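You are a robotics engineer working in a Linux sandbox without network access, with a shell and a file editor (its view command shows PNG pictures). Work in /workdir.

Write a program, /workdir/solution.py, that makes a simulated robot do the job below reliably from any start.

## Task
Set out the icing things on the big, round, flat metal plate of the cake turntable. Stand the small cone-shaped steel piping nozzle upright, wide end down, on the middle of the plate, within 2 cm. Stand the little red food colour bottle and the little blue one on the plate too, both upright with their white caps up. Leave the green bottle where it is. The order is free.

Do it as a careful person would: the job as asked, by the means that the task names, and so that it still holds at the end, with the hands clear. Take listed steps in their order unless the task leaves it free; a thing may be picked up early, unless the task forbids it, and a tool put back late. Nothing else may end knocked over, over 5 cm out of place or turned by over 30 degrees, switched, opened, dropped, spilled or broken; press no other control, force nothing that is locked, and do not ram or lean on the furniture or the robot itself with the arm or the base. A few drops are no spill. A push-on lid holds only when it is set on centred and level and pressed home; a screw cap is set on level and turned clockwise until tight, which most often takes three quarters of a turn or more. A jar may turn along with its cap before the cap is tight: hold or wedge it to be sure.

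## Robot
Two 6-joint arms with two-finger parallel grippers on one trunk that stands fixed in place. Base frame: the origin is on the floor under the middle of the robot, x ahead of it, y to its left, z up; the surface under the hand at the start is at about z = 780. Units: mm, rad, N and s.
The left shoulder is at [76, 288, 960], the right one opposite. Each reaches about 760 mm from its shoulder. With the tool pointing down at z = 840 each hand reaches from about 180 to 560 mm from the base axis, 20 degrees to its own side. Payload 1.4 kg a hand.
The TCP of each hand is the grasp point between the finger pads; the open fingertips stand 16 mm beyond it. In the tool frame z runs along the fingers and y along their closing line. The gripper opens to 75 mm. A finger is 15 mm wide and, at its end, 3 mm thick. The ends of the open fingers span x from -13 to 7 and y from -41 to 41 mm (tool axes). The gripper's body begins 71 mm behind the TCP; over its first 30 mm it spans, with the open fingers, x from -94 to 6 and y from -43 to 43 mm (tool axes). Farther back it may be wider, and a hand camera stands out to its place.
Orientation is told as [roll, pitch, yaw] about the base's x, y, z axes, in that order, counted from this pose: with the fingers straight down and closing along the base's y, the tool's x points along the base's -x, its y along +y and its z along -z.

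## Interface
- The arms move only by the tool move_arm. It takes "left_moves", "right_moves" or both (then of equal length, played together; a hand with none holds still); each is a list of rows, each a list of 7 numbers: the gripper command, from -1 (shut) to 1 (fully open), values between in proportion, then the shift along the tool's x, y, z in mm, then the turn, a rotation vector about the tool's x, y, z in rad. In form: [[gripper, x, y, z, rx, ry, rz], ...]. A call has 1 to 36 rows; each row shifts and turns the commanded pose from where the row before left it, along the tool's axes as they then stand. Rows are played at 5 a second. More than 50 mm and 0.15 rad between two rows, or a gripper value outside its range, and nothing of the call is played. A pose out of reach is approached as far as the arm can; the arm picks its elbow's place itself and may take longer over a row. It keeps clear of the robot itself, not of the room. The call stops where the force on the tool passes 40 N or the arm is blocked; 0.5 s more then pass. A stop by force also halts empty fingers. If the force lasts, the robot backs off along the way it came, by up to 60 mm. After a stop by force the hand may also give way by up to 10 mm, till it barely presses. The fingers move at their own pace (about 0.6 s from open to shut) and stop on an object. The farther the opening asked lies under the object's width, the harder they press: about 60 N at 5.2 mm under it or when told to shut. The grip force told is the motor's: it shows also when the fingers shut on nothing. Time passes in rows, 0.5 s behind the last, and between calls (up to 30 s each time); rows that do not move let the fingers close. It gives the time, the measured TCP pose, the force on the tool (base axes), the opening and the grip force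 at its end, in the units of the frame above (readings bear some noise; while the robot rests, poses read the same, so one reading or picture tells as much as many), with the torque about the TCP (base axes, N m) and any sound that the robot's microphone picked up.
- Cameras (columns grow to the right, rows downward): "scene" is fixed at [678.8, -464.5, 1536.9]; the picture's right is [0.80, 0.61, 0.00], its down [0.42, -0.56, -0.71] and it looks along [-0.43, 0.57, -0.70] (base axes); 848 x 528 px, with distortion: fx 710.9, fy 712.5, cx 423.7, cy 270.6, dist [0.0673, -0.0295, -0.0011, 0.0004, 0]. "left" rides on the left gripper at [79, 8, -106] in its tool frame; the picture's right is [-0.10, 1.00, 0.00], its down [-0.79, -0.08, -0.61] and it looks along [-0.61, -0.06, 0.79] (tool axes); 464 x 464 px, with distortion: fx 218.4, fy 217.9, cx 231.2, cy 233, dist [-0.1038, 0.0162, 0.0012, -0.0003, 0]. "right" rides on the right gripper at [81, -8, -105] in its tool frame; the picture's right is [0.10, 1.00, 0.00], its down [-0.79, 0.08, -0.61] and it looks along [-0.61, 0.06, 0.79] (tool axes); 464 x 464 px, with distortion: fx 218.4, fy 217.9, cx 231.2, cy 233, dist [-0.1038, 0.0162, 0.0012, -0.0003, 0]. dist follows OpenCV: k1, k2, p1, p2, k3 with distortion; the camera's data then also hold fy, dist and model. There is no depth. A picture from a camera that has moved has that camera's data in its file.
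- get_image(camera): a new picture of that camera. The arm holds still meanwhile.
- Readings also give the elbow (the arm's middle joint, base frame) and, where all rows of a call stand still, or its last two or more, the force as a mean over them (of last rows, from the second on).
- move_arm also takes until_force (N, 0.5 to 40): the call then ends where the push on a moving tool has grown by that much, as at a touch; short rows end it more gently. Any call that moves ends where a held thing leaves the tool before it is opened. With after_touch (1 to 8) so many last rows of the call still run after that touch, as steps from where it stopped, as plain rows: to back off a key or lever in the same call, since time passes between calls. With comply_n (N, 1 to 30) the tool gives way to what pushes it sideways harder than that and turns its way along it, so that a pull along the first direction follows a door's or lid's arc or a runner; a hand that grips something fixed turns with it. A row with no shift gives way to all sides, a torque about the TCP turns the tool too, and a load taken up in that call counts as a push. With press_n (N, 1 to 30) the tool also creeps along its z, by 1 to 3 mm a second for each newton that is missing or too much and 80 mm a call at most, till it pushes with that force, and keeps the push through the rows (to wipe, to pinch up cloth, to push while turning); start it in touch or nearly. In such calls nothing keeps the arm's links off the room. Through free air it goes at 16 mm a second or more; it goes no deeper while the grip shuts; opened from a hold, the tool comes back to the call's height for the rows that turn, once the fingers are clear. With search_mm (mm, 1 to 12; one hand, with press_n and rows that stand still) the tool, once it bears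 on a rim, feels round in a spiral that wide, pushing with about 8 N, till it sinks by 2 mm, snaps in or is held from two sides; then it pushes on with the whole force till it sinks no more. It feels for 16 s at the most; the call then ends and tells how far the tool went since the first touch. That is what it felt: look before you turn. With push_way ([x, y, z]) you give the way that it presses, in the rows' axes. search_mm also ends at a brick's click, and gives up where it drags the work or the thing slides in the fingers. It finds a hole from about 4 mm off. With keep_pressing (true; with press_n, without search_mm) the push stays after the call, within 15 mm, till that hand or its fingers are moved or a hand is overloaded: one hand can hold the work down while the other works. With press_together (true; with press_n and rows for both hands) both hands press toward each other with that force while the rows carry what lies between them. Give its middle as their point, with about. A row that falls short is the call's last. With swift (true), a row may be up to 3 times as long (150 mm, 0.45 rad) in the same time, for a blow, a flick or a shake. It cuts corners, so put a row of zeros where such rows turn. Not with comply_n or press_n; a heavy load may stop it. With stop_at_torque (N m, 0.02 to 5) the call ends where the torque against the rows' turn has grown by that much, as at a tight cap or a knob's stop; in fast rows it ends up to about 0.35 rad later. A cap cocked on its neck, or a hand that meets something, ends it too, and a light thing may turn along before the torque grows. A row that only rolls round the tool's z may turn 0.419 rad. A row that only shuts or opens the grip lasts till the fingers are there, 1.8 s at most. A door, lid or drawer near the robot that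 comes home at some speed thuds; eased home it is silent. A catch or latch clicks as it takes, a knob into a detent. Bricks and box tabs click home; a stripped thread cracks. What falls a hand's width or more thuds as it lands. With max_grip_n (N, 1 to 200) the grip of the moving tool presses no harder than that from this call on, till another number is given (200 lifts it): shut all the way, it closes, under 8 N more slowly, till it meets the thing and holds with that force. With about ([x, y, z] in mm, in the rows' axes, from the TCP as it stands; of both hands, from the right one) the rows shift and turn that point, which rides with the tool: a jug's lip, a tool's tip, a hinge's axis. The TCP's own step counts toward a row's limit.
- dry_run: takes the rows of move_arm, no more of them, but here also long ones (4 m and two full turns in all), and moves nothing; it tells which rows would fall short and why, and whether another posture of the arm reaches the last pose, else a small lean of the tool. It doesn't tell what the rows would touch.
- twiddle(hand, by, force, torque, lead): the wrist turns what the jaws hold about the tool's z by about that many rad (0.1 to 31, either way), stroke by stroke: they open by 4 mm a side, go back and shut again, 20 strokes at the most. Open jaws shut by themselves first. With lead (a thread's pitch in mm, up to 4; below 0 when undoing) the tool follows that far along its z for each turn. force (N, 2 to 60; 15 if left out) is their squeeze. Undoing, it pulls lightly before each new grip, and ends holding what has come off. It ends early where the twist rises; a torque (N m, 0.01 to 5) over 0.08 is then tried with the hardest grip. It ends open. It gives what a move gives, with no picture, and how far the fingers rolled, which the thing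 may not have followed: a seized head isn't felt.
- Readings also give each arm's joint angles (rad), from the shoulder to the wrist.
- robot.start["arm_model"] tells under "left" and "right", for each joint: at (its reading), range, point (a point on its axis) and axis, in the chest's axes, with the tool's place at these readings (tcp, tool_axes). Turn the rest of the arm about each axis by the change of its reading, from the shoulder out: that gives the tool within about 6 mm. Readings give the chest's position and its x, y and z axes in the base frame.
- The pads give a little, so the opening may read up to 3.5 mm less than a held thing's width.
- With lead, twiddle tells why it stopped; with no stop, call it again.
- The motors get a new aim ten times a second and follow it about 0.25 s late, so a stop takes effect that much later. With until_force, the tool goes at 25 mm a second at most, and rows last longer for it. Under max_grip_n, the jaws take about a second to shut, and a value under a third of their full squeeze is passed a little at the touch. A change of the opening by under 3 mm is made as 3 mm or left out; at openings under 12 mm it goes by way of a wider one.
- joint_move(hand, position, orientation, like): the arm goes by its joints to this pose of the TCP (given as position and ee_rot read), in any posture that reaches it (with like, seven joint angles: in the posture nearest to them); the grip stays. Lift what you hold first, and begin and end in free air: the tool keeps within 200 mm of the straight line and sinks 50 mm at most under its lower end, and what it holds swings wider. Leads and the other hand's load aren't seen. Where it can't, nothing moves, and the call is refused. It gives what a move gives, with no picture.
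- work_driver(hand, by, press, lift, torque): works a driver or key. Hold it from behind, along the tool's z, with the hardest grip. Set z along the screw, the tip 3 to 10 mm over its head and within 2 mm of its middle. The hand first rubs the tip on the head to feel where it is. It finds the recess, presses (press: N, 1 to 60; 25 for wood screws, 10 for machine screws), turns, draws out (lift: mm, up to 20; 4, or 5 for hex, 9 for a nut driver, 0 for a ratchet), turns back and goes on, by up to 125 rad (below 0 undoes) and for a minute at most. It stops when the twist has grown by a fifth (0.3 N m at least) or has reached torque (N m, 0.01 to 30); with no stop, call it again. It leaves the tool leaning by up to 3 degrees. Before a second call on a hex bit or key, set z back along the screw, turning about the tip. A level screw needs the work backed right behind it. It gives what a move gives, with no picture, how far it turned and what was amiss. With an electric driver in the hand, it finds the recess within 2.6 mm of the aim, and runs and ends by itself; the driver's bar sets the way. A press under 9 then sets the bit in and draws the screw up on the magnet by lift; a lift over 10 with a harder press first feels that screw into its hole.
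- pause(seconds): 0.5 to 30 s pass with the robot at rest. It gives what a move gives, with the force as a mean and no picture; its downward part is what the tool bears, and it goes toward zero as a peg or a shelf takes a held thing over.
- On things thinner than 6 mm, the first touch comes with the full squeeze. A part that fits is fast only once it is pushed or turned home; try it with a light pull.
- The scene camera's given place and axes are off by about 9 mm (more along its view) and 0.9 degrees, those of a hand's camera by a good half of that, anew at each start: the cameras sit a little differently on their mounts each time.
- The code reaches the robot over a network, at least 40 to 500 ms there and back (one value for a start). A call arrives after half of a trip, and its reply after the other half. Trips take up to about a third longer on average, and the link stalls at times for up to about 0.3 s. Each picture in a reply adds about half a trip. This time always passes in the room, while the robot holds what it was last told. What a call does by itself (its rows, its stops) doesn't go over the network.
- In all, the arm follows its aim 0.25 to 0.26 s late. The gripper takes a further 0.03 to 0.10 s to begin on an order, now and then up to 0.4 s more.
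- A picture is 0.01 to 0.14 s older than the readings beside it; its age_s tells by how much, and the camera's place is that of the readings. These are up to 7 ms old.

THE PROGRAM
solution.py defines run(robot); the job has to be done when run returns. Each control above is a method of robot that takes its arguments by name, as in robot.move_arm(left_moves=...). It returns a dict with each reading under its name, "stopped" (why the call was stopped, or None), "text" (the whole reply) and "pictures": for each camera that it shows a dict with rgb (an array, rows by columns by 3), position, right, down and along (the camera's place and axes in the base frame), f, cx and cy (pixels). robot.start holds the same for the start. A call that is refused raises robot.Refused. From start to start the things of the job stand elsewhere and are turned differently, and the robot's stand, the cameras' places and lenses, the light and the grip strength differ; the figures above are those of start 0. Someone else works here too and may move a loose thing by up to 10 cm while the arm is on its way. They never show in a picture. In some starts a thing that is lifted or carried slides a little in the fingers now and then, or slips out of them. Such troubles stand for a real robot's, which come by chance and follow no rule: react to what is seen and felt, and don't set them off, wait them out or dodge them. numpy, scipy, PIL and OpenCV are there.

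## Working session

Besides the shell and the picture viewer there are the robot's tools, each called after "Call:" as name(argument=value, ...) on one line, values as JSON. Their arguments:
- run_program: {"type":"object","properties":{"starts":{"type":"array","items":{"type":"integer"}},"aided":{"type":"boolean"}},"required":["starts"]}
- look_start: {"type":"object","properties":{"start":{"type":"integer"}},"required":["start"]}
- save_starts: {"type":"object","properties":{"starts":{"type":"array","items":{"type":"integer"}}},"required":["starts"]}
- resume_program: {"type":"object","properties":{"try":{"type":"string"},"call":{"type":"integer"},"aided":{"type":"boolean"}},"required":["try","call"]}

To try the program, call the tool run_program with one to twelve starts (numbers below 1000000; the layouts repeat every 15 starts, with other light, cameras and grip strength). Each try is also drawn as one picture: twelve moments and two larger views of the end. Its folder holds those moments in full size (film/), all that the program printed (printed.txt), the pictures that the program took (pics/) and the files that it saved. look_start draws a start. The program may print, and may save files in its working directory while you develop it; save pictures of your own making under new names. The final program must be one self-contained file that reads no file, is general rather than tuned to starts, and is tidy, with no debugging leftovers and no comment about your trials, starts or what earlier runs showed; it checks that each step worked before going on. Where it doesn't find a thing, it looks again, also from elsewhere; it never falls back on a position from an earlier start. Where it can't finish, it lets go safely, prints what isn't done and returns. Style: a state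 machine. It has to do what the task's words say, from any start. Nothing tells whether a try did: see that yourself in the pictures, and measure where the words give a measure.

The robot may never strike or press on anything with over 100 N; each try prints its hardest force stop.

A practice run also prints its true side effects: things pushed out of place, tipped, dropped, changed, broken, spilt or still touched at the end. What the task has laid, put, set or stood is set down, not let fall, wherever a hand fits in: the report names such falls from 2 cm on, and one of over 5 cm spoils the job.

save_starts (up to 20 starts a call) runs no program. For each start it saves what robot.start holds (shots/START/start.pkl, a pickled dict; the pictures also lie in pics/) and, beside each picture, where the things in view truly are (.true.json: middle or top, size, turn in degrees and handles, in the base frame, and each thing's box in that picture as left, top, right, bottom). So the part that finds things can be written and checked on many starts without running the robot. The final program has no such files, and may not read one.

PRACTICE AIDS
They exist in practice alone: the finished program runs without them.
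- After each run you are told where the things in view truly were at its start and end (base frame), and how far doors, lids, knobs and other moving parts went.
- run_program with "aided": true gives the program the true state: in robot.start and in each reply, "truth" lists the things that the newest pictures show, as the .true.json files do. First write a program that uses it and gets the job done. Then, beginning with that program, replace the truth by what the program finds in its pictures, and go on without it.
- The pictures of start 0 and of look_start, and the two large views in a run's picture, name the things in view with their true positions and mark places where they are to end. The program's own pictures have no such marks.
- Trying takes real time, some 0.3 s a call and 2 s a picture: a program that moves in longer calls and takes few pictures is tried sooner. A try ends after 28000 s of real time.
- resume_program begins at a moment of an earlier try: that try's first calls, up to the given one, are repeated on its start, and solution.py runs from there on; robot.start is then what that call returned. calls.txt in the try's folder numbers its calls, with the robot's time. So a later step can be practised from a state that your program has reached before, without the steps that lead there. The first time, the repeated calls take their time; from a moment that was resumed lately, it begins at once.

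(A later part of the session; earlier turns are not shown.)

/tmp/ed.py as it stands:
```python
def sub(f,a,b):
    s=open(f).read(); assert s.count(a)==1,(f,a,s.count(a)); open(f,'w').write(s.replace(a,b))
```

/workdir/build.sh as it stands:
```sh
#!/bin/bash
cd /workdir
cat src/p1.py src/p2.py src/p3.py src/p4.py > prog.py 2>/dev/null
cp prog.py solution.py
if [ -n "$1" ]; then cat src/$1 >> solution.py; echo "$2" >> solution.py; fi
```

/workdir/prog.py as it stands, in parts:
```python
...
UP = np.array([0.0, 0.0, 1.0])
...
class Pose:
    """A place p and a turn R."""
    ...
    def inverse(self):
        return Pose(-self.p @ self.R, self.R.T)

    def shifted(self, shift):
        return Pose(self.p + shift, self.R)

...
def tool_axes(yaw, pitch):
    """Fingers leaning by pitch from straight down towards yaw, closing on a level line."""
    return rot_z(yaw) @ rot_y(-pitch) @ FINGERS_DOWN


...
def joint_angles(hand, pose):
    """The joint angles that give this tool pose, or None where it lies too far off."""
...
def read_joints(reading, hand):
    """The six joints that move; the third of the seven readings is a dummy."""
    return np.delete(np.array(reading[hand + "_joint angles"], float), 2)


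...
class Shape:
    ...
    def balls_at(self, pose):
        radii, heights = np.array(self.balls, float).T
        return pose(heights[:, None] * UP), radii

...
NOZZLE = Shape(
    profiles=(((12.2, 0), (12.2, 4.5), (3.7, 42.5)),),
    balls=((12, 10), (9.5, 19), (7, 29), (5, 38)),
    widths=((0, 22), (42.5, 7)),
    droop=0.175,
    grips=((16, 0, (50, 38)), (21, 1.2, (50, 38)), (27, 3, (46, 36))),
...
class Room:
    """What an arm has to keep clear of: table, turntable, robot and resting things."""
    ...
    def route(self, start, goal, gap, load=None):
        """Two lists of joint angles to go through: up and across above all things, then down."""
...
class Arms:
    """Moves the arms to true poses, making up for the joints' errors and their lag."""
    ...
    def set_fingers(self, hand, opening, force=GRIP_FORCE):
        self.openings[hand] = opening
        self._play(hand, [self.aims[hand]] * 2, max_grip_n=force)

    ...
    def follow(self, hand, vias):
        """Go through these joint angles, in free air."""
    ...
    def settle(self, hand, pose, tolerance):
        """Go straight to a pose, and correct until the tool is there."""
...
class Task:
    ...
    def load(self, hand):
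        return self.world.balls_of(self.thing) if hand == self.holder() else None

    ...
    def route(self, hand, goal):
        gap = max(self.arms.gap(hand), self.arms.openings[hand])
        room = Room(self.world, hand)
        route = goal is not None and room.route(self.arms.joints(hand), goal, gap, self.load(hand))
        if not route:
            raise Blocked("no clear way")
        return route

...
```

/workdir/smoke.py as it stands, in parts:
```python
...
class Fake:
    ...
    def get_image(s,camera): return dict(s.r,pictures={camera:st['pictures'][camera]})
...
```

Call:
run_program(starts=[108,109,110,111,112,113,114,119,121,122,123,124])

```text
start 108: the program ran to its end; ended at 143 s after 74 calls; force stops 0; side effects: none; picture: runs/027_start108/film.png
truly, at the start (base frame, mm): piping nozzle middle [452.0, -61.0, 801.0], turned -49.0 degrees; cake turntable plate top top [597.0, 100.0, 874.0], turned 90.0 degrees; food colour bottle middle [343.0, -1.0, 817.0], turned 108.0 degrees; food colour bottle middle [546.0, -125.0, 817.0], turned -7.0 degrees; oil dish middle [420.0, -460.0, 798.0], turned 90.0 degrees; small baking tin middle [640.0, -460.0, 787.0], turned 90.0 degrees; cake turntable plate middle [597.0, 100.0, 868.0], turned to -0.0 degrees (shut 0.0, open 360.0); pastry brush middle [800.0, -300.0, 785.0], turned 90.0 degrees; food colour bottle middle [777.0, -140.0, 817.0], turned 90.0 degrees; cake turntable middle [597.0, 100.0, 820.0], turned -90.0 degrees
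truly, at the end (base frame, mm): piping nozzle middle [602.0, 100.0, 895.0], turned -14.0 degrees; cake turntable plate top top [597.0, 100.0, 874.0], turned 96.0 degrees; food colour bottle middle [533.0, 94.0, 911.0], turned 135.0 degrees; food colour bottle middle [603.0, 37.0, 911.0], turned 11.0 degrees; oil dish middle [420.0, -460.0, 798.0], turned 90.0 degrees; dumpling wrapper press middle [545.0, 500.0, 808.0], turned -90.0 degrees; small baking tin middle [640.0, -460.0, 787.0], turned 90.0 degrees
truly, parts that move: cake turntable plate turns from 0 (shut) to 360 (open) degrees: -0 at the start, -0.1 to 6.1 on the way, 6.1 at the end; dumpling wrapper press lever turns from 0 (shut) to 100 (open) degrees: 100 at the start, 100 to 100 on the way, 100 at the end

start 109: the program ran to its end; ended at 153 s after 77 calls; force stops 0; side effects: none; picture: runs/027_start109/film.png
truly, at the start (base frame, mm): piping nozzle middle [333.0, 144.0, 801.0], turned -73.0 degrees; cake turntable plate top top [470.0, 232.0, 874.0], turned 90.0 degrees; food colour bottle middle [342.0, 216.0, 817.0], turned 110.0 degrees; food colour bottle middle [554.0, -6.0, 817.0], turned -51.0 degrees; oil dish middle [370.0, -410.0, 798.0], turned 90.0 degrees; small baking tin middle [590.0, -410.0, 787.0], turned 90.0 degrees; cake turntable plate middle [470.0, 232.0, 868.0], turned to -0.0 degrees (shut 0.0, open 360.0); cake turntable middle [470.0, 232.0, 820.0], turned -90.0 degrees; pastry brush middle [750.0, -250.0, 785.0], turned 90.0 degrees; food colour bottle middle [650.0, -8.0, 817.0], turned 90.0 degrees; dumpling wrapper press middle [495.0, 550.0, 808.0], turned -90.0 degrees
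truly, at the end (base frame, mm): piping nozzle middle [470.0, 233.0, 895.0], turned -38.0 degrees; cake turntable plate top top [470.0, 232.0, 874.0], turned 89.0 degrees; food colour bottle middle [412.0, 203.0, 911.0], turned 123.0 degrees; food colour bottle middle [536.0, 197.0, 911.0], turned -68.0 degrees; oil dish middle [370.0, -410.0, 798.0], turned 90.0 degrees; cake turntable plate middle [470.0, 232.0, 868.0], turned to -1.0 degrees (shut 0.0, open 360.0); cake turntable middle [470.0, 232.0, 820.0], turned -90.0 degrees; dumpling wrapper press middle [495.0, 550.0, 808.0], turned -90.0 degrees; small baking tin middle [590.0, -410.0, 787.0], turned 90.0 degrees; dumpling wrapper press lever middle [641.0, 550.0, 948.0], turned to 100.0 degrees (shut 0.0, open 100.0)
truly, parts that move: cake turntable plate turns from 0 (shut) to 360 (open) degrees: -0 at the start, -2.3 to -0 on the way, -1 at the end; dumpling wrapper press lever turns from 0 (shut) to 100 (open) degrees: 100 at the start, 100 to 100 on the way, 100 at the end

start 110: the program ran to its end; ended at 130 s after 77 calls; force stops 0; side effects: none; picture: runs/027_start110/film.png
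truly, at the start (base frame, mm): piping nozzle middle [367.0, -29.0, 801.0], turned 81.0 degrees; cake turntable plate top top [520.0, 154.0, 874.0], turned 90.0 degrees; food colour bottle middle [317.0, -34.0, 817.0], turned -138.0 degrees; food colour bottle middle [516.0, -110.0, 817.0], turned -92.0 degrees; oil dish middle [420.0, -460.0, 798.0], turned 90.0 degrees; small baking tin middle [640.0, -460.0, 787.0], turned 90.0 degrees; cake turntable plate middle [520.0, 154.0, 868.0], turned to -0.0 degrees (shut 0.0, open 360.0); cake turntable middle [520.0, 154.0, 820.0], turned -90.0 degrees; food colour bottle middle [700.0, -86.0, 817.0], turned 90.0 degrees; pastry brush middle [800.0, -300.0, 785.0], turned 90.0 degrees
truly, at the end (base frame, mm): piping nozzle middle [523.0, 156.0, 895.0], turned 112.0 degrees; cake turntable plate top top [520.0, 154.0, 874.0], turned 84.0 degrees; food colour bottle middle [454.0, 147.0, 911.0], turned -89.0 degrees; food colour bottle middle [525.0, 89.0, 911.0], turned -68.0 degrees; oil dish middle [420.0, -460.0, 798.0], turned 90.0 degrees; dumpling wrapper press middle [545.0, 500.0, 808.0], turned -90.0 degrees; cake turntable plate middle [520.0, 154.0, 868.0], turned to -5.9 degrees (shut 0.0, open 360.0); cake turntable middle [520.0, 154.0, 820.0], turned -90.0 degrees; small baking tin middle [640.0, -460.0, 787.0], turned 90.0 degrees; dumpling wrapper press lever middle [691.0, 500.0, 948.0], turned to 100.0 degrees (shut 0.0, open 100.0)
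truly, parts that move: cake turntable plate turns from 0 (shut) to 360 (open) degrees: -0 at the start, -12 to -0 on the way, -5.9 at the end; dumpling wrapper press lever turns from 0 (shut) to 100 (open) degrees: 100 at the start, 100 to 100 on the way, 100 at the end

start 111: the program ran to its end; ended at 171 s after 92 calls; force stops 0; side effects: none; picture: runs/027_start111/film.png
truly, at the start (base frame, mm): piping nozzle middle [353.0, 221.0, 801.0], turned 12.0 degrees; cake turntable plate top top [480.0, 150.0, 874.0], turned 90.0 degrees; food colour bottle middle [365.0, 39.0, 817.0], turned -63.0 degrees; food colour bottle middle [656.0, 80.0, 817.0], turned -2.0 degrees; oil dish middle [420.0, -410.0, 798.0], turned 90.0 degrees; cake turntable plate middle [480.0, 150.0, 868.0], turned to -0.0 degrees (shut 0.0, open 360.0); small baking tin middle [640.0, -410.0, 787.0], turned 90.0 degrees; cake turntable middle [480.0, 150.0, 820.0], turned -90.0 degrees; food colour bottle middle [660.0, -90.0, 817.0], turned 90.0 degrees; pastry brush middle [800.0, -250.0, 785.0], turned 90.0 degrees
truly, at the end (base frame, mm): piping nozzle middle [482.0, 147.0, 895.0], turned -75.0 degrees; cake turntable plate top top [480.0, 150.0, 874.0], turned 114.0 degrees; food colour bottle middle [424.0, 120.0, 911.0], turned -59.0 degrees; food colour bottle middle [514.0, 92.0, 911.0], turned -2.0 degrees; oil dish middle [420.0, -410.0, 798.0], turned 90.0 degrees; cake turntable plate middle [480.0, 150.0, 868.0], turned to 24.1 degrees (shut 0.0, open 360.0); cake turntable middle [480.0, 150.0, 820.0], turned -90.0 degrees; dumpling wrapper press middle [545.0, 550.0, 808.0], turned -90.0 degrees; small baking tin middle [640.0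, -410.0, 787.0], turned 90.0 degrees; dumpling wrapper press lever middle [691.0, 550.0, 948.0], turned to 100.0 degrees (shut 0.0, open 100.0)
truly, parts that move: cake turntable plate turns from 0 (shut) to 360 (open) degrees: -0 at the start, -0 to 24.1 on the way, 24.1 at the end; dumpling wrapper press lever turns from 0 (shut) to 100 (open) degrees: 100 at the start, 100 to 100 on the way, 100 at the end; table drawer eight slides from 0 (shut) to 270 (open) mm: 0 at the start, 0 to 0 on the way, 0 at the end; table drawer nine slides from 0 (shut) to 270 (open) mm: 0 at the start, 0 to 0 on the way, 0 at the end; butane stove cartridge lever slides from 0 (shut) to 52 (open) mm: 0 at the start, 0 to 0 on the way, 0 at the end
the piping nozzle has slid in the fingers

start 112: the program ran to its end; ended at 397 s after 185 calls; force stops 0; side effects: piping nozzle tipped; piping nozzle on the floor; piping nozzle was dropped, not set down; picture: runs/027_start112/film.png
truly, at the start (base frame, mm): piping nozzle middle [375.0, 120.0, 801.0], turned 51.0 degrees; cake turntable plate top top [623.0, 100.0, 874.0], turned 90.0 degrees; food colour bottle middle [553.0, -43.0, 817.0], turned -110.0 degrees; food colour bottle middle [666.0, -76.0, 817.0], turned 76.0 degrees; oil dish middle [470.0, -460.0, 798.0], turned 90.0 degrees; small baking tin middle [690.0, -460.0, 787.0], turned 90.0 degrees; table drawer eight middle [553.0, 40.0, 671.0], slid to 0.0 (shut 0.0, open 270.0); dumpling wrapper press middle [595.0, 500.0, 808.0], turned -90.0 degrees; food colour bottle middle [803.0, -140.0, 817.0], turned 90.0 degrees
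truly, at the end (base frame, mm): food colour bottle middle [577.0, 66.0, 911.0], turned -127.0 degrees; food colour bottle middle [637.0, 39.0, 911.0], turned 75.0 degrees; oil dish middle [470.0, -460.0, 798.0], turned 90.0 degrees; dumpling wrapper press middle [595.0, 500.0, 808.0], turned -90.0 degrees; table drawer seven middle [553.0, -367.0, 671.0], slid to 0.0 (shut 0.0, open 270.0)
truly, parts that move: table drawer eight slides from 0 (shut) to 270 (open) mm: 0 at the start, 0 to 0 on the way, 0 at the end; cake turntable plate turns from 0 (shut) to 360 (open) degrees: -0 at the start, -0 to 6.7 on the way, 6.7 at the end; table drawer seven slides from 0 (shut) to 270 (open) mm: 0 at the start, 0 to 0 on the way, 0 at the end; dumpling wrapper press lever turns from 0 (shut) to 100 (open) degrees: 100 at the start, 100 to 100 on the way, 100 at the end; table drawer nine slides from 0 (shut) to 270 (open) mm: 0 at the start, 0 to 0 on the way, 0 at the end; rice cake extruder crank turns from 0 (shut) to 360 (open) degrees: 0 at the start, 0 to 0 on the way, 0 at the end
CARRY: stopped in row 15 (left hand): the held thing left the tool; the commanded pose is now the measured one
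the piping nozzle has slipped out of the fingers
not done: the piping nozzle hasn't been stood in its place

start 113: the program ran to its end; ended at 176 s after 110 calls; force stops 0; side effects: none; picture: runs/027_start113/film.png
truly, at the start (base frame, mm): piping nozzle middle [499.0, -31.0, 801.0], turned 7.0 degrees; cake turntable plate top top [643.0, 100.0, 874.0], turned 90.0 degrees; food colour bottle middle [439.0, -146.0, 817.0], turned 174.0 degrees; food colour bottle middle [632.0, -161.0, 817.0], turned -107.0 degrees; oil dish middle [470.0, -460.0, 798.0], turned 90.0 degrees; table drawer seven middle [553.0, -367.0, 671.0], slid to 0.0 (shut 0.0, open 270.0); small baking tin middle [690.0, -460.0, 787.0], turned 90.0 degrees; cake turntable plate middle [643.0, 100.0, 868.0], turned to -0.0 degrees (shut 0.0, open 360.0); table drawer eight middle [553.0, 40.0, 671.0], slid to 0.0 (shut 0.0, open 270.0)
truly, at the end (base frame, mm): piping nozzle middle [646.0, 100.0, 895.0], turned 34.0 degrees; cake turntable plate top top [643.0, 100.0, 874.0], turned 92.0 degrees; food colour bottle middle [580.0, 97.0, 911.0], turned -160.0 degrees; food colour bottle middle [614.0, 44.0, 911.0], turned -107.0 degrees; oil dish middle [470.0, -460.0, 798.0], turned 90.0 degrees; dumpling wrapper press middle [595.0, 500.0, 808.0], turned -90.0 degrees; table drawer seven middle [553.0, -367.0, 671.0], slid to 0.0 (shut 0.0, open 270.0)
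truly, parts that move: table drawer seven slides from 0 (shut) to 270 (open) mm: 0 at the start, 0 to 0 on the way, 0 at the end; cake turntable plate turns from 0 (shut) to 360 (open) degrees: -0 at the start, -0 to 2.5 on the way, 2.5 at the end; table drawer eight slides from 0 (shut) to 270 (open) mm: 0 at the start, 0 to 0 on the way, 0 at the end

start 114: the program ran to its end; ended at 136 s after 73 calls; force stops 0; side effects: none; picture: runs/027_start114/film.png
truly, at the start (base frame, mm): piping nozzle middle [367.0, 219.0, 801.0], turned 114.0 degrees; cake turntable plate top top [488.0, 150.0, 874.0], turned 90.0 degrees; food colour bottle middle [357.0, -109.0, 817.0], turned -117.0 degrees; food colour bottle middle [453.0, -46.0, 817.0], turned -151.0 degrees; oil dish middle [420.0, -410.0, 798.0], turned 90.0 degrees; small baking tin middle [640.0, -410.0, 787.0], turned 90.0 degrees; food colour bottle middle [668.0, -90.0, 817.0], turned 90.0 degrees; dumpling wrapper press middle [545.0, 550.0, 808.0], turned -90.0 degrees; pastry brush middle [800.0, -250.0, 785.0], turned 90.0 degrees
truly, at the end (base frame, mm): piping nozzle middle [487.0, 146.0, 895.0], turned 90.0 degrees; cake turntable plate top top [488.0, 150.0, 874.0], turned 101.0 degrees; food colour bottle middle [423.0, 143.0, 911.0], turned -71.0 degrees; food colour bottle middle [494.0, 85.0, 911.0], turned -140.0 degrees; oil dish middle [420.0, -410.0, 798.0], turned 90.0 degrees; cake turntable plate middle [488.0, 150.0, 868.0], turned to 11.2 degrees (shut 0.0, open 360.0); dumpling wrapper press middle [545.0, 550.0, 808.0], turned -90.0 degrees; cake turntable middle [488.0, 150.0, 820.0], turned -90.0 degrees; small baking tin middle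 [640.0, -410.0, 787.0], turned 90.0 degrees; dumpling wrapper press lever middle [691.0, 550.0, 948.0], turned to 100.0 degrees (shut 0.0, open 100.0)
truly, parts that move: cake turntable plate turns from 0 (shut) to 360 (open) degrees: -0 at the start, -0 to 11.2 on the way, 11.2 at the end; dumpling wrapper press lever turns from 0 (shut) to 100 (open) degrees: 100 at the start, 100 to 100 on the way, 100 at the end

start 119: the program ran to its end; ended at 194 s after 102 calls; force stops 0; side effects: none; picture: runs/027_start119/film.png
truly, at the start (base frame, mm): piping nozzle middle [303.0, 110.0, 801.0], turned 61.0 degrees; cake turntable plate top top [438.0, 100.0, 874.0], turned 90.0 degrees; food colour bottle middle [287.0, 4.0, 817.0], turned 89.0 degrees; food colour bottle middle [537.0, -91.0, 817.0], turned 146.0 degrees; oil dish middle [370.0, -460.0, 798.0], turned 90.0 degrees; cake turntable plate middle [438.0, 100.0, 868.0], turned to -0.0 degrees (shut 0.0, open 360.0); small baking tin middle [590.0, -460.0, 787.0], turned 90.0 degrees; food colour bottle middle [618.0, -140.0, 817.0], turned 90.0 degrees; cake turntable middle [438.0, 100.0, 820.0], turned -90.0 degrees; pastry brush middle [750.0, -300.0, 785.0], turned 90.0 degrees; chocolate sauce bottle middle [738.0, -50.0, 859.0], turned 90.0 degrees; lid middle [738.0, -50.0, 950.0], turned 90.0 degrees
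truly, at the end (base frame, mm): piping nozzle middle [439.0, 101.0, 895.0], turned 49.0 degrees; cake turntable plate top top [438.0, 100.0, 874.0], turned 89.0 degrees; food colour bottle middle [403.0, 161.0, 911.0], turned 171.0 degrees; food colour bottle middle [409.0, 49.0, 911.0], turned 165.0 degrees; oil dish middle [370.0, -460.0, 798.0], turned 90.0 degrees; dumpling wrapper press middle [495.0, 500.0, 808.0], turned -90.0 degrees; cake turntable plate middle [438.0, 100.0, 868.0], turned to -0.7 degrees (shut 0.0, open 360.0); dumpling wrapper press lever middle [641.0, 500.0, 948.0], turned to 100.0 degrees (shut 0.0, open 100.0); small baking tin middle [590.0, -460.0, 787.0], turned 90.0 degrees; cake turntable middle [438.0, 100.0, 820.0], turned -90.0 degrees
truly, parts that move: cake turntable plate turns from 0 (shut) to 360 (open) degrees: -0 at the start, -1.7 to -0 on the way, -0.7 at the end; dumpling wrapper press lever turns from 0 (shut) to 100 (open) degrees: 100 at the start, 100 to 100 on the way, 100 at the end
GRASP: missed the piping nozzle

start 121: the program ran to its end; ended at 155 s after 88 calls; force stops 0; side effects: none; picture: runs/027_start121/film.png
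truly, at the start (base frame, mm): piping nozzle middle [410.0, 34.0, 801.0], turned -93.0 degrees; cake turntable plate top top [520.0, -4.0, 874.0], turned 90.0 degrees; food colour bottle middle [428.0, -283.0, 817.0], turned -106.0 degrees; food colour bottle middle [640.0, -187.0, 817.0], turned -83.0 degrees; cake turntable plate middle [520.0, -4.0, 868.0], turned to -0.0 degrees (shut 0.0, open 360.0); dumpling wrapper press middle [545.0, 450.0, 808.0], turned -90.0 degrees; cake turntable middle [520.0, -4.0, 820.0], turned -90.0 degrees; dumpling wrapper press lever middle [691.0, 450.0, 948.0], turned to 100.0 degrees (shut 0.0, open 100.0); oil dish middle [420.0, -510.0, 798.0], turned 90.0 degrees
truly, at the end (base frame, mm): piping nozzle middle [526.0, 2.0, 895.0], turned 36.0 degrees; cake turntable plate top top [520.0, -4.0, 874.0], turned 97.0 degrees; food colour bottle middle [467.0, -39.0, 911.0], turned -66.0 degrees; food colour bottle middle [560.0, -61.0, 911.0], turned -47.0 degrees; oil dish middle [420.0, -510.0, 798.0], turned 90.0 degrees; dumpling wrapper press middle [545.0, 450.0, 808.0], turned -90.0 degrees; small baking tin middle [640.0, -510.0, 787.0], turned 90.0 degrees; dumpling wrapper press lever middle [691.0, 450.0, 948.0], turned to 100.0 degrees (shut 0.0, open 100.0)
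truly, parts that move: cake turntable plate turns from 0 (shut) to 360 (open) degrees: -0 at the start, -0 to 6.9 on the way, 6.9 at the end; dumpling wrapper press lever turns from 0 (shut) to 100 (open) degrees: 100 at the start, 100 to 100 on the way, 100 at the end

start 122: the program ran to its end; ended at 164 s after 80 calls; force stops 0; side effects: none; picture: runs/027_start122/film.png
truly, at the start (base frame, mm): piping nozzle middle [292.0, 110.0, 801.0], turned -44.0 degrees; cake turntable plate top top [470.0, 53.0, 874.0], turned 90.0 degrees; food colour bottle middle [356.0, -90.0, 817.0], turned 143.0 degrees; food colour bottle middle [420.0, -188.0, 817.0], turned -165.0 degrees; oil dish middle [370.0, -460.0, 798.0], turned 90.0 degrees; small baking tin middle [590.0, -460.0, 787.0], turned 90.0 degrees; cake turntable plate middle [470.0, 53.0, 868.0], turned to -0.0 degrees (shut 0.0, open 360.0); food colour bottle middle [650.0, -187.0, 817.0], turned 90.0 degrees; cake turntable middle [470.0, 53.0, 820.0], turned -90.0 degrees; pastry brush middle [750.0, -300.0, 785.0], turned 90.0 degrees; chocolate sauce bottle middle [770.0, -97.0, 859.0], turned 90.0 degrees; lid middle [770.0, -97.0, 950.0], turned 90.0 degrees
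truly, at the end (base frame, mm): piping nozzle middle [471.0, 52.0, 895.0], turned -37.0 degrees; cake turntable plate top top [470.0, 53.0, 874.0], turned 88.0 degrees; food colour bottle middle [414.0, 27.0, 911.0], turned 125.0 degrees; food colour bottle middle [533.0, 14.0, 911.0], turned -153.0 degrees; oil dish middle [370.0, -460.0, 798.0], turned 90.0 degrees; dumpling wrapper press middle [495.0, 500.0, 808.0], turned -90.0 degrees; dumpling wrapper press lever middle [641.0, 500.0, 948.0], turned to 100.0 degrees (shut 0.0, open 100.0); small baking tin middle [590.0, -460.0, 787.0], turned 90.0 degrees; cake turntable plate middle [470.0, 53.0, 868.0], turned to -2.0 degrees (shut 0.0, open 360.0); cake turntable middle [470.0, 53.0, 820.0], turned -90.0 degrees
truly, parts that move: cake turntable plate turns from 0 (shut) to 360 (open) degrees: -0 at the start, -2.1 to -0 on the way, -2 at the end; dumpling wrapper press lever turns from 0 (shut) to 100 (open) degrees: 100 at the start, 100 to 100 on the way, 100 at the end

start 123: the program ran to its end; ended at 177 s after 94 calls; force stops 0; side effects: none; picture: runs/027_start123/film.png
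truly, at the start (base frame, mm): piping nozzle middle [452.0, -61.0, 801.0], turned -49.0 degrees; cake turntable plate top top [597.0, 100.0, 874.0], turned 90.0 degrees; food colour bottle middle [343.0, -1.0, 817.0], turned 108.0 degrees; food colour bottle middle [546.0, -125.0, 817.0], turned -7.0 degrees; oil dish middle [420.0, -460.0, 798.0], turned 90.0 degrees; dumpling wrapper press middle [545.0, 500.0, 808.0], turned -90.0 degrees; cake turntable plate middle [597.0, 100.0, 868.0], turned to -0.0 degrees (shut 0.0, open 360.0); cake turntable middle [597.0, 100.0, 820.0], turned -90.0 degrees; small baking tin middle [640.0, -460.0, 787.0], turned 90.0 degrees; dumpling wrapper press lever middle [691.0, 500.0, 948.0], turned to 100.0 degrees (shut 0.0, open 100.0); pastry brush middle [800.0, -300.0, 785.0], turned 90.0 degrees; food colour bottle middle [777.0, -140.0, 817.0], turned 90.0 degrees
truly, at the end (base frame, mm): piping nozzle middle [601.0, 102.0, 895.0], turned -20.0 degrees; cake turntable plate top top [597.0, 100.0, 874.0], turned 95.0 degrees; food colour bottle middle [535.0, 94.0, 911.0], turned 139.0 degrees; food colour bottle middle [598.0, 35.0, 911.0], turned 11.0 degrees; oil dish middle [420.0, -460.0, 798.0], turned 90.0 degrees; dumpling wrapper press middle [545.0, 500.0, 808.0], turned -90.0 degrees; small baking tin middle [640.0, -460.0, 787.0], turned 90.0 degrees; dumpling wrapper press lever middle [691.0, 500.0, 948.0], turned to 100.0 degrees (shut 0.0, open 100.0)
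truly, parts that move: cake turntable plate turns from 0 (shut) to 360 (open) degrees: -0 at the start, -0 to 5 on the way, 4.9 at the end; dumpling wrapper press lever turns from 0 (shut) to 100 (open) degrees: 100 at the start, 100 to 100 on the way, 100 at the end

start 124: the program ran to its end; ended at 130 s after 75 calls; force stops 0; side effects: none; picture: runs/027_start124/film.png
truly, at the start (base frame, mm): piping nozzle middle [333.0, 144.0, 801.0], turned -73.0 degrees; cake turntable plate top top [470.0, 232.0, 874.0], turned 90.0 degrees; food colour bottle middle [342.0, 216.0, 817.0], turned 110.0 degrees; food colour bottle middle [554.0, -6.0, 817.0], turned -51.0 degrees; oil dish middle [370.0, -410.0, 798.0], turned 90.0 degrees; small baking tin middle [590.0, -410.0, 787.0], turned 90.0 degrees; cake turntable plate middle [470.0, 232.0, 868.0], turned to -0.0 degrees (shut 0.0, open 360.0); cake turntable middle [470.0, 232.0, 820.0], turned -90.0 degrees; pastry brush middle [750.0, -250.0, 785.0], turned 90.0 degrees; food colour bottle middle [650.0, -8.0, 817.0], turned 90.0 degrees; dumpling wrapper press middle [495.0, 550.0, 808.0], turned -90.0 degrees
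truly, at the end (base frame, mm): piping nozzle middle [471.0, 232.0, 895.0], turned -39.0 degrees; cake turntable plate top top [470.0, 232.0, 874.0], turned 88.0 degrees; food colour bottle middle [413.0, 203.0, 911.0], turned 121.0 degrees; food colour bottle middle [533.0, 198.0, 911.0], turned -68.0 degrees; oil dish middle [370.0, -410.0, 798.0], turned 90.0 degrees; cake turntable plate middle [470.0, 232.0, 868.0], turned to -2.5 degrees (shut 0.0, open 360.0); cake turntable middle [470.0, 232.0, 820.0], turned -90.0 degrees; dumpling wrapper press middle [495.0, 550.0, 808.0], turned -90.0 degrees; small baking tin middle [590.0, -410.0, 787.0], turned 90.0 degrees; dumpling wrapper press lever middle [641.0, 550.0, 948.0], turned to 100.0 degrees (shut 0.0, open 100.0)
truly, parts that move: cake turntable plate turns from 0 (shut) to 360 (open) degrees: -0 at the start, -2.7 to -0 on the way, -2.5 at the end; dumpling wrapper press lever turns from 0 (shut) to 100 (open) degrees: 100 at the start, 100 to 100 on the way, 100 at the end
```

View /workdir/runs/027_start112/film.png

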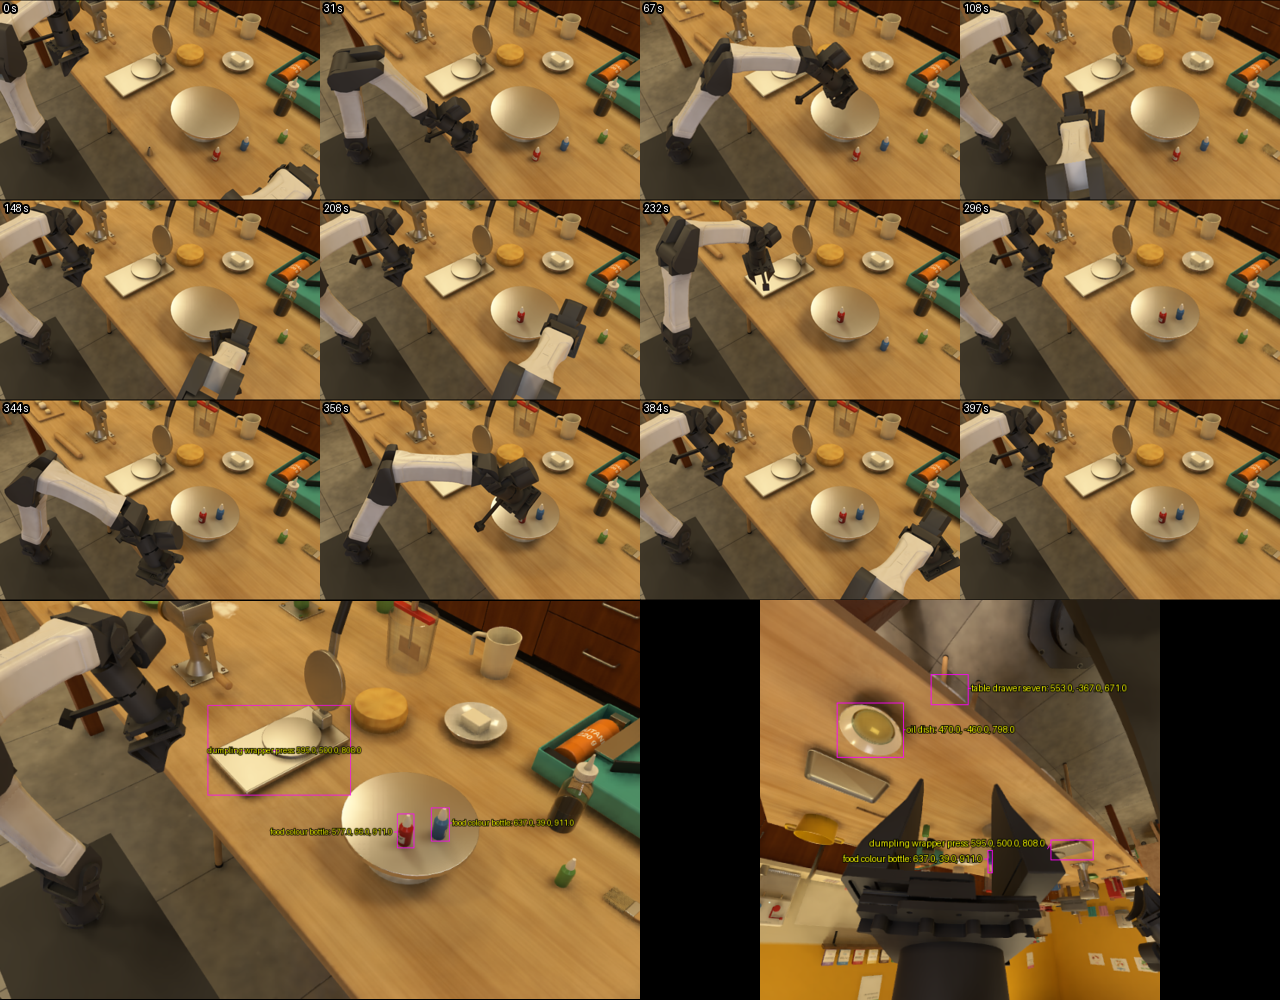

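```bash
cd /workdir && head -40 runs/027_start112/calls.txt | tr '\n' ';'; echo; ls runs/027_start112/pics/*.png | xargs -n1 basename | head -24 | tr '\n' ' '
```

```text
1 5.3 s move_arm;2 11.7 s move_arm;3 11.8 s get_image;4 20.2 s move_arm;5 20.4 s get_image;6 22.7 s move_arm;7 22.8 s get_image;8 24.4 s move_arm;9 25.7 s move_arm;10 26.5 s move_arm;11 26.6 s get_image;12 30.3 s move_arm;13 31.3 s move_arm;14 31.4 s get_image;15 35.9 s move_arm;16 36.8 s move_arm;17 38.2 s move_arm;18 38.3 s get_image;19 39.9 s get_image;20 42.5 s move_arm;21 42.6 s get_image;22 46.5 s move_arm;23 46.6 s get_image;24 51.1 s move_arm;25 51.2 s get_image;26 56.0 s move_arm;27 56.1 s get_image;28 61.3 s move_arm;29 61.4 s get_image;30 67.2 s move_arm;31 67.4 s get_image;32 72.2 s move_arm;33 72.3 s get_image;34 78.4 s move_arm;35 82.7 s move_arm;36 82.9 s get_image;37 84.2 s get_image;38 88.8 s move_arm;39 92.7 s move_arm;40 92.8 s get_image;
000_left.png 000_right.png 000_scene.png 005_left.png 008_left.png 010_left.png 015_left.png 019_scene.png 024_left.png 025_scene.png 027_left.png 030_left.png 032_left.png 035_left.png 038_left.png 041_left.png 043_left.png 048_right.png 049_scene.png 053_left.png 057_right.png 060_right.png 061_scene.png 063_right.png xargs: basename: terminated by signal 13
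```

```bash
cd /workdir && P=runs/027_start112/pics; python3 - <<'E'
import cv2, numpy as np, json
P='runs/027_start112/pics/'
a=[cv2.imread(P+n+'.png') for n in ('015_left','024_left','027_left')]
b=[cv2.imread(P+n+'.png')[100:528,150:846] for n in ('019_scene','025_scene')]
top=np.hstack(a); bot=np.hstack(b)
cv2.imwrite('v/s112.png',np.vstack([top,bot]))
for n in ('015_left','024_left'): d=json.load(open(P+n+'.json')); print(n,d['position'],d['along'])
E
```

```text
015_left [282.2, 211.8, 830.8] [0.6976, -0.6919, -0.1866]
024_left [394.0, 174.0, 968.9] [0.7884, -0.5848, -0.1906]
```

View /workdir/v/s112.png

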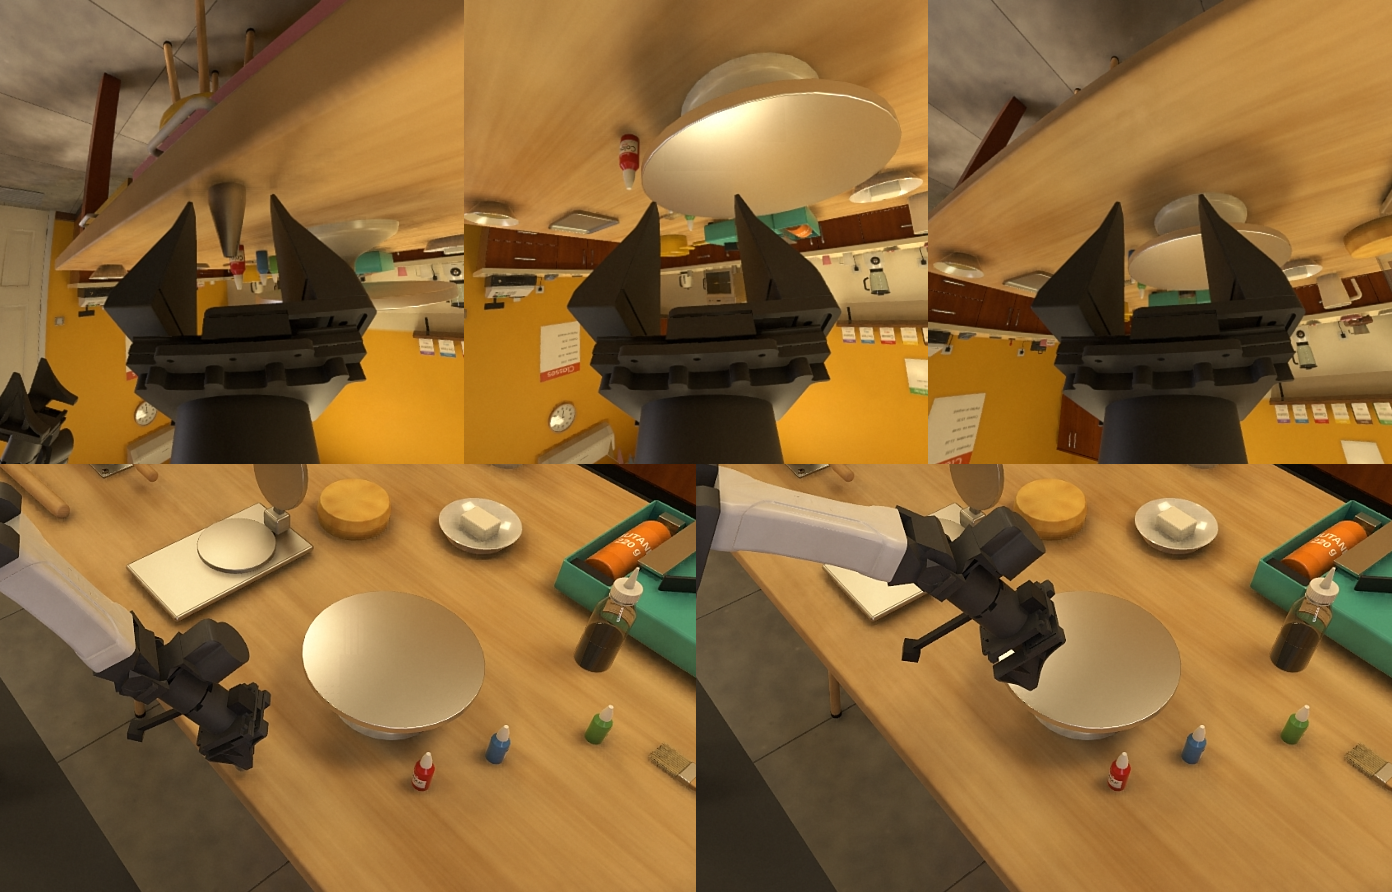

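```bash
cd /workdir && ls runs | wc -l; grep -l -E "left the tool|slipped|has slid" runs/*/printed.txt | while read f; do if ! grep -q DEVDROP $f; then echo "$f: $(grep -E 'left the tool|slipped|has slid' $f | cut -c1-60 | tr '\n' '|')"; fi; done; ls runs | cut -c1-3 | uniq -c | tr '\n' ' '
```

```text
115
runs/010_start4/printed.txt: CARRY: stopped in row 11 (left hand): the held thing left th|
runs/019_start46/printed.txt: CARRY: stopped in row 10 (left hand): the held thing left th|the piping nozzle has slipped out of the fingers|
runs/022_start31/printed.txt: the piping nozzle has slid in the fingers|
runs/022_start4/printed.txt: CARRY: stopped in row 6 (left hand): the held thing left the|the piping nozzle has slipped out of the fingers|CARRY: stopped in row 28 (right hand): the held thing left t|the piping nozzle has slid in the fingers|the piping nozzle has slipped out of the fingers|SET_DOWN: stopped in row 1 (right hand): the held thing left|the piping nozzle has slipped out of the fingers|
runs/027_start111/printed.txt: the piping nozzle has slid in the fingers|
runs/027_start112/printed.txt: CARRY: stopped in row 15 (left hand): the held thing left th|the piping nozzle has slipped out of the fingers|
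      1 002       3 003       8 004       1 005       2 006       2 007       1 008       2 009       4 010       4 011       1 012       3 013       3 014       1 015       1 016       1 017       8 018       8 019       8 020       8 021       8 022       8 023       8 024       8 025       1 026      12 027 
```

```bash
cd /workdir && cat > solution.py <<'E'
def run(robot):
    s = robot.start
    print({k: s[k] for k in ("left_position", "left_finger_gap", "text") if k in s})
    print([t for t in s.get("truth", []) if "nozzle" in str(t)])
    for cam in ("scene", "scene", "left"):
        r = robot.get_image(camera=cam)
        print(r["clock"], [t for t in r.get("truth", []) if "nozzle" in str(t)])
E
```

```text
(no output)
```

Call:
resume_program(try="027_start112", call=15, aided=true)

```text
start 112: the program crashed; ended at 36 s after 1 calls; force stops 0; side effects: piping nozzle tipped; piping nozzle on the floor; piping nozzle was dropped, not set down; picture: runs/028_start112/film.png
truly, at the start (base frame, mm): piping nozzle middle [375.0, 120.0, 801.0], turned 51.0 degrees; cake turntable plate top top [623.0, 100.0, 874.0], turned 90.0 degrees; food colour bottle middle [553.0, -43.0, 817.0], turned -110.0 degrees; food colour bottle middle [666.0, -76.0, 817.0], turned 76.0 degrees; oil dish middle [470.0, -460.0, 798.0], turned 90.0 degrees; small baking tin middle [690.0, -460.0, 787.0], turned 90.0 degrees; table drawer eight middle [553.0, 40.0, 671.0], slid to 0.0 (shut 0.0, open 270.0); dumpling wrapper press middle [595.0, 500.0, 808.0], turned -90.0 degrees; food colour bottle middle [803.0, -140.0, 817.0], turned 90.0 degrees
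truly, at the end (base frame, mm): piping nozzle middle [-590.0, 1264.0, 19.0], turned -112.0 degrees; cake turntable plate top top [623.0, 100.0, 874.0], turned 90.0 degrees; food colour bottle middle [553.0, -43.0, 817.0], turned -110.0 degrees; food colour bottle middle [666.0, -76.0, 817.0], turned 76.0 degrees; cake turntable plate middle [623.0, 100.0, 868.0], turned to -0.0 degrees (shut 0.0, open 360.0); cake turntable middle [623.0, 100.0, 820.0], turned -90.0 degrees; table drawer eight middle [553.0, 40.0, 671.0], slid to 0.0 (shut 0.0, open 270.0); oil dish middle [470.0, -460.0, 798.0], turned 90.0 degrees; food colour bottle middle [803.0, -140.0, 817.0], turned 90.0 degrees; table drawer seven middle [553.0, -367.0, 671.0], slid to 0.0 (shut 0.0, open 270.0); dumpling wrapper press middle [595.0, 500.0, 808.0], turned -90.0 degrees; table drawer nine middle [553.0, 447.0, 671.0], slid to 0.0 (shut 0.0, open 270.0)
truly, parts that move: table drawer eight slides from 0 (shut) to 270 (open) mm: 0 at the start, 0 to 0 on the way, 0 at the end; cake turntable plate turns from 0 (shut) to 360 (open) degrees: -0 at the start, -0 to -0 on the way, -0 at the end; table drawer nine slides from 0 (shut) to 270 (open) mm: 0 at the start, 0 to 0 on the way, 0 at the end; table drawer seven slides from 0 (shut) to 270 (open) mm: 0 at the start, 0 to 0 on the way, 0 at the end
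{'left_position': [498.4, 96.5, 941.2], 'left_finger_gap': 0.0, 'text': "clock: 35.9\nleft_position: [498.4, 96.5, 941.2]\nleft_ee_rot: [0.009, -0.723, -0.583]\nleft_force: [0.8, 0.2, 0.1]\nleft_torque: [-0.02, 0.05, 0.02]\nleft_finger_gap: 0.0\nleft_gripper_force: 45.4\nleft_joint angles: [0.41, 0.36, 0.0, 1.677, 0.389, 1.466, -0.131]\nleft_elbow: [162.9, 255.0, 1207.1]\nright_position: [290.6, -397.9, 1008.8]\nright_ee_rot: [-0.031, -0.377, 0.604]\nright_force: [0.0, 0.3, 0.1]\nright_torque: [0.01, 0.01, -0.01]\nright_finger_gap: 74.9\nright_gripper_force: 0.0\nright_joint angles: [-0.463, -0.192, 0.0, 1.873, 1.243, 1.258, -1.026]\nright_elbow: [32.9, -286.0, 1219.0]\nleft joints allow a turn about the tool's z of: [1.92, -2.269]\nchest position: [-0.2, -0.2, 959.9]\nchest axes: [[1.0, 0.0, 0.0], [0.0, 1.0, 0.0], [0.0, 0.0, 1.0]]\nheard: thud\nstopped in row 15 (left hand): the held thing left the tool; the commanded pose is now the measured one"}
[{'name': 'piping nozzle', 'centre': [-508.0, 1131.0, 32.0], 'size': [25.0, 22.0, 43.0], 'yaw': -75.0, 'tilt': 119, 'foot_top_z': [10.0, 55.0]}]
Traceback (most recent call last):
  File "solution.py", line 7, in run
    print(r["clock"], [t for t in r.get("truth", []) if "nozzle" in str(t)])
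          ~^^^^^^^^^
KeyError: 'clock'
```

```bash
cd /workdir && cat > src/exp_slip.py <<'E'

class W:
    plate = np.array([623, 100, 874.]); shunned = []
    def joint_errors(s, h): return np.zeros(6)
    def joints(s, h, r): return read_joints(r, h)
    def resting(s): return []
def run(robot):
    np.set_printoptions(precision=0, suppress=True)
    w = W(); a = Arms(robot, w); a.openings['left'] = 0; h = 'left'
    def show(tag):
        r = a.reading
        print(tag, r['clock'], np.array(r['left_position']), r['left_finger_gap'], r['left_gripper_force'], (r['stopped'] or '')[:20],
              [(t['centre'], t['tilt']) for t in r.get('truth', []) if 'nozzle' in t['name']])
    show('start')
    if FORCE: a.set_fingers(h, 0, FORCE); show('force')
    else: robot.get_image(camera='scene')
    tool = a.tool(h); held = tool.inverse() @ Pose(tool.p - 18 * UP)
    goal = joint_angles(h, Pose((618, 100, 915), tool_axes(-0.42, 0.72)))
    across, down = Room(w, h).route(a.joints(h), goal, 17, NOZZLE.balls_at(held))
    try: a.follow(h, across + down[:-2])
    except Blocked: pass
    show('carried')
    a.reading = robot.pause(seconds=2); show('later')
E
./build.sh exp_slip.py "FORCE=0"
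```

```text
(no output)
```

Call:
resume_program(try="027_start112", call=13, aided=true)

```text
start 112: the program ran to its end; ended at 38 s after 3 calls; force stops 0; side effects: piping nozzle tipped; piping nozzle on the floor; piping nozzle was dropped, not set down; picture: runs/029_start112/film.png
truly, at the start (base frame, mm): piping nozzle middle [375.0, 120.0, 801.0], turned 51.0 degrees; cake turntable plate top top [623.0, 100.0, 874.0], turned 90.0 degrees; food colour bottle middle [553.0, -43.0, 817.0], turned -110.0 degrees; food colour bottle middle [666.0, -76.0, 817.0], turned 76.0 degrees; oil dish middle [470.0, -460.0, 798.0], turned 90.0 degrees; small baking tin middle [690.0, -460.0, 787.0], turned 90.0 degrees; table drawer eight middle [553.0, 40.0, 671.0], slid to 0.0 (shut 0.0, open 270.0); dumpling wrapper press middle [595.0, 500.0, 808.0], turned -90.0 degrees; food colour bottle middle [803.0, -140.0, 817.0], turned 90.0 degrees
truly, at the end (base frame, mm): piping nozzle middle [-799.0, 371.0, 7.0], turned -122.0 degrees; cake turntable plate top top [623.0, 100.0, 874.0], turned 90.0 degrees; food colour bottle middle [553.0, -43.0, 817.0], turned -110.0 degrees; food colour bottle middle [666.0, -76.0, 817.0], turned 76.0 degrees; cake turntable plate middle [623.0, 100.0, 868.0], turned to -0.0 degrees (shut 0.0, open 360.0); cake turntable middle [623.0, 100.0, 820.0], turned -90.0 degrees; table drawer eight middle [553.0, 40.0, 671.0], slid to 0.0 (shut 0.0, open 270.0); oil dish middle [470.0, -460.0, 798.0], turned 90.0 degrees; food colour bottle middle [803.0, -140.0, 817.0], turned 90.0 degrees; table drawer seven middle [553.0, -367.0, 671.0], slid to 0.0 (shut 0.0, open 270.0); dumpling wrapper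 press middle [595.0, 500.0, 808.0], turned -90.0 degrees; table drawer nine middle [553.0, 447.0, 671.0], slid to 0.0 (shut 0.0, open 270.0)
truly, parts that move: table drawer eight slides from 0 (shut) to 270 (open) mm: 0 at the start, 0 to 0 on the way, 0 at the end; cake turntable plate turns from 0 (shut) to 360 (open) degrees: -0 at the start, -0 to -0 on the way, -0 at the end; table drawer nine slides from 0 (shut) to 270 (open) mm: 0 at the start, 0 to 0 on the way, 0 at the end; table drawer seven slides from 0 (shut) to 270 (open) mm: 0 at the start, 0 to 0 on the way, 0 at the end
start 31.3 [374. 120. 818.] 18.5 17.4  [([373.0, 125.0, 814.0], 2)]
carried 35.2 [494.  96. 944.] 0.0 32.8 stopped in row 15 (l [([-165.0, 396.0, 177.0], 57)]
later 37.8 [494.  96. 944.] 0.0 31.9  [([-799.0, 371.0, 7.0], 100)]
```

```bash
cd /workdir && ./build.sh exp_slip.py "FORCE=6"
```

```text
(no output)
```

Call:
resume_program(try="027_start112", call=13, aided=true)

```text
start 112: the program ran to its end; ended at 41 s after 3 calls; force stops 0; side effects: piping nozzle tipped; piping nozzle on the floor; piping nozzle was dropped, not set down; picture: runs/030_start112/film.png
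truly, at the start (base frame, mm): piping nozzle middle [375.0, 120.0, 801.0], turned 51.0 degrees; cake turntable plate top top [623.0, 100.0, 874.0], turned 90.0 degrees; food colour bottle middle [553.0, -43.0, 817.0], turned -110.0 degrees; food colour bottle middle [666.0, -76.0, 817.0], turned 76.0 degrees; oil dish middle [470.0, -460.0, 798.0], turned 90.0 degrees; small baking tin middle [690.0, -460.0, 787.0], turned 90.0 degrees; table drawer eight middle [553.0, 40.0, 671.0], slid to 0.0 (shut 0.0, open 270.0); dumpling wrapper press middle [595.0, 500.0, 808.0], turned -90.0 degrees; food colour bottle middle [803.0, -140.0, 817.0], turned 90.0 degrees
truly, at the end (base frame, mm): piping nozzle middle [358.0, 124.0, 7.0], turned 103.0 degrees; cake turntable plate top top [623.0, 100.0, 874.0], turned 90.0 degrees; food colour bottle middle [553.0, -43.0, 817.0], turned -110.0 degrees; food colour bottle middle [666.0, -76.0, 817.0], turned 76.0 degrees; cake turntable plate middle [623.0, 100.0, 868.0], turned to -0.0 degrees (shut 0.0, open 360.0); cake turntable middle [623.0, 100.0, 820.0], turned -90.0 degrees; table drawer eight middle [553.0, 40.0, 671.0], slid to 0.0 (shut 0.0, open 270.0); oil dish middle [470.0, -460.0, 798.0], turned 90.0 degrees; food colour bottle middle [803.0, -140.0, 817.0], turned 90.0 degrees; lid middle [923.0, -50.0, 950.0], turned 90.0 degrees; chocolate sauce bottle middle [923.0, -50.0, 859.0], turned 90.0 degrees; dumpling wrapper press lever middle [741.0, 500.0, 948.0], turned to 100.0 degrees (shut 0.0, open 100.0); dumpling wrapper press middle [595.0, 500.0, 808.0], turned -90.0 degrees; table drawer seven middle [553.0, -367.0, 671.0], slid to 0.0 (shut 0.0, open 270.0); sponge cake middle [870.0, 450.0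, 802.0]
truly, parts that move: table drawer eight slides from 0 (shut) to 270 (open) mm: 0 at the start, 0 to 0 on the way, 0 at the end; cake turntable plate turns from 0 (shut) to 360 (open) degrees: -0 at the start, -0 to -0 on the way, -0 at the end; table drawer seven slides from 0 (shut) to 270 (open) mm: 0 at the start, 0 to 0 on the way, 0 at the end; dumpling wrapper press lever turns from 0 (shut) to 100 (open) degrees: 100 at the start, 100 to 100 on the way, 100 at the end
start 31.3 [374. 120. 818.] 18.5 17.4  [([373.0, 125.0, 814.0], 2)]
force 33.2 [375. 120. 819.] 0.0 3.0 stopped in row 2 (le [([358.0, 124.0, 7.0], 100)]
carried 38.7 [619. 100. 930.] 0.0 2.7  [([358.0, 124.0, 7.0], 100)]
later 41.4 [619. 101. 931.] 0.0 3.1  [([358.0, 124.0, 7.0], 100)]
```

```bash
cd /workdir && python3 - <<'E'
import sys; sys.path.insert(0,'/tmp')
from ed import sub
sub('src/exp_slip.py','''    if FORCE: a.set_fingers(h, 0, FORCE); show('force')
    else: robot.get_image(camera='scene')
''','''    a.set_fingers(h, 0, FORCE); show('force')
    a.settle(h, a.tool(h).shifted(14 * UP), 3); show('lifted')
    robot.get_image(camera='scene')
''')
E
./build.sh exp_slip.py "FORCE=7"
```

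```text
(no output)
```

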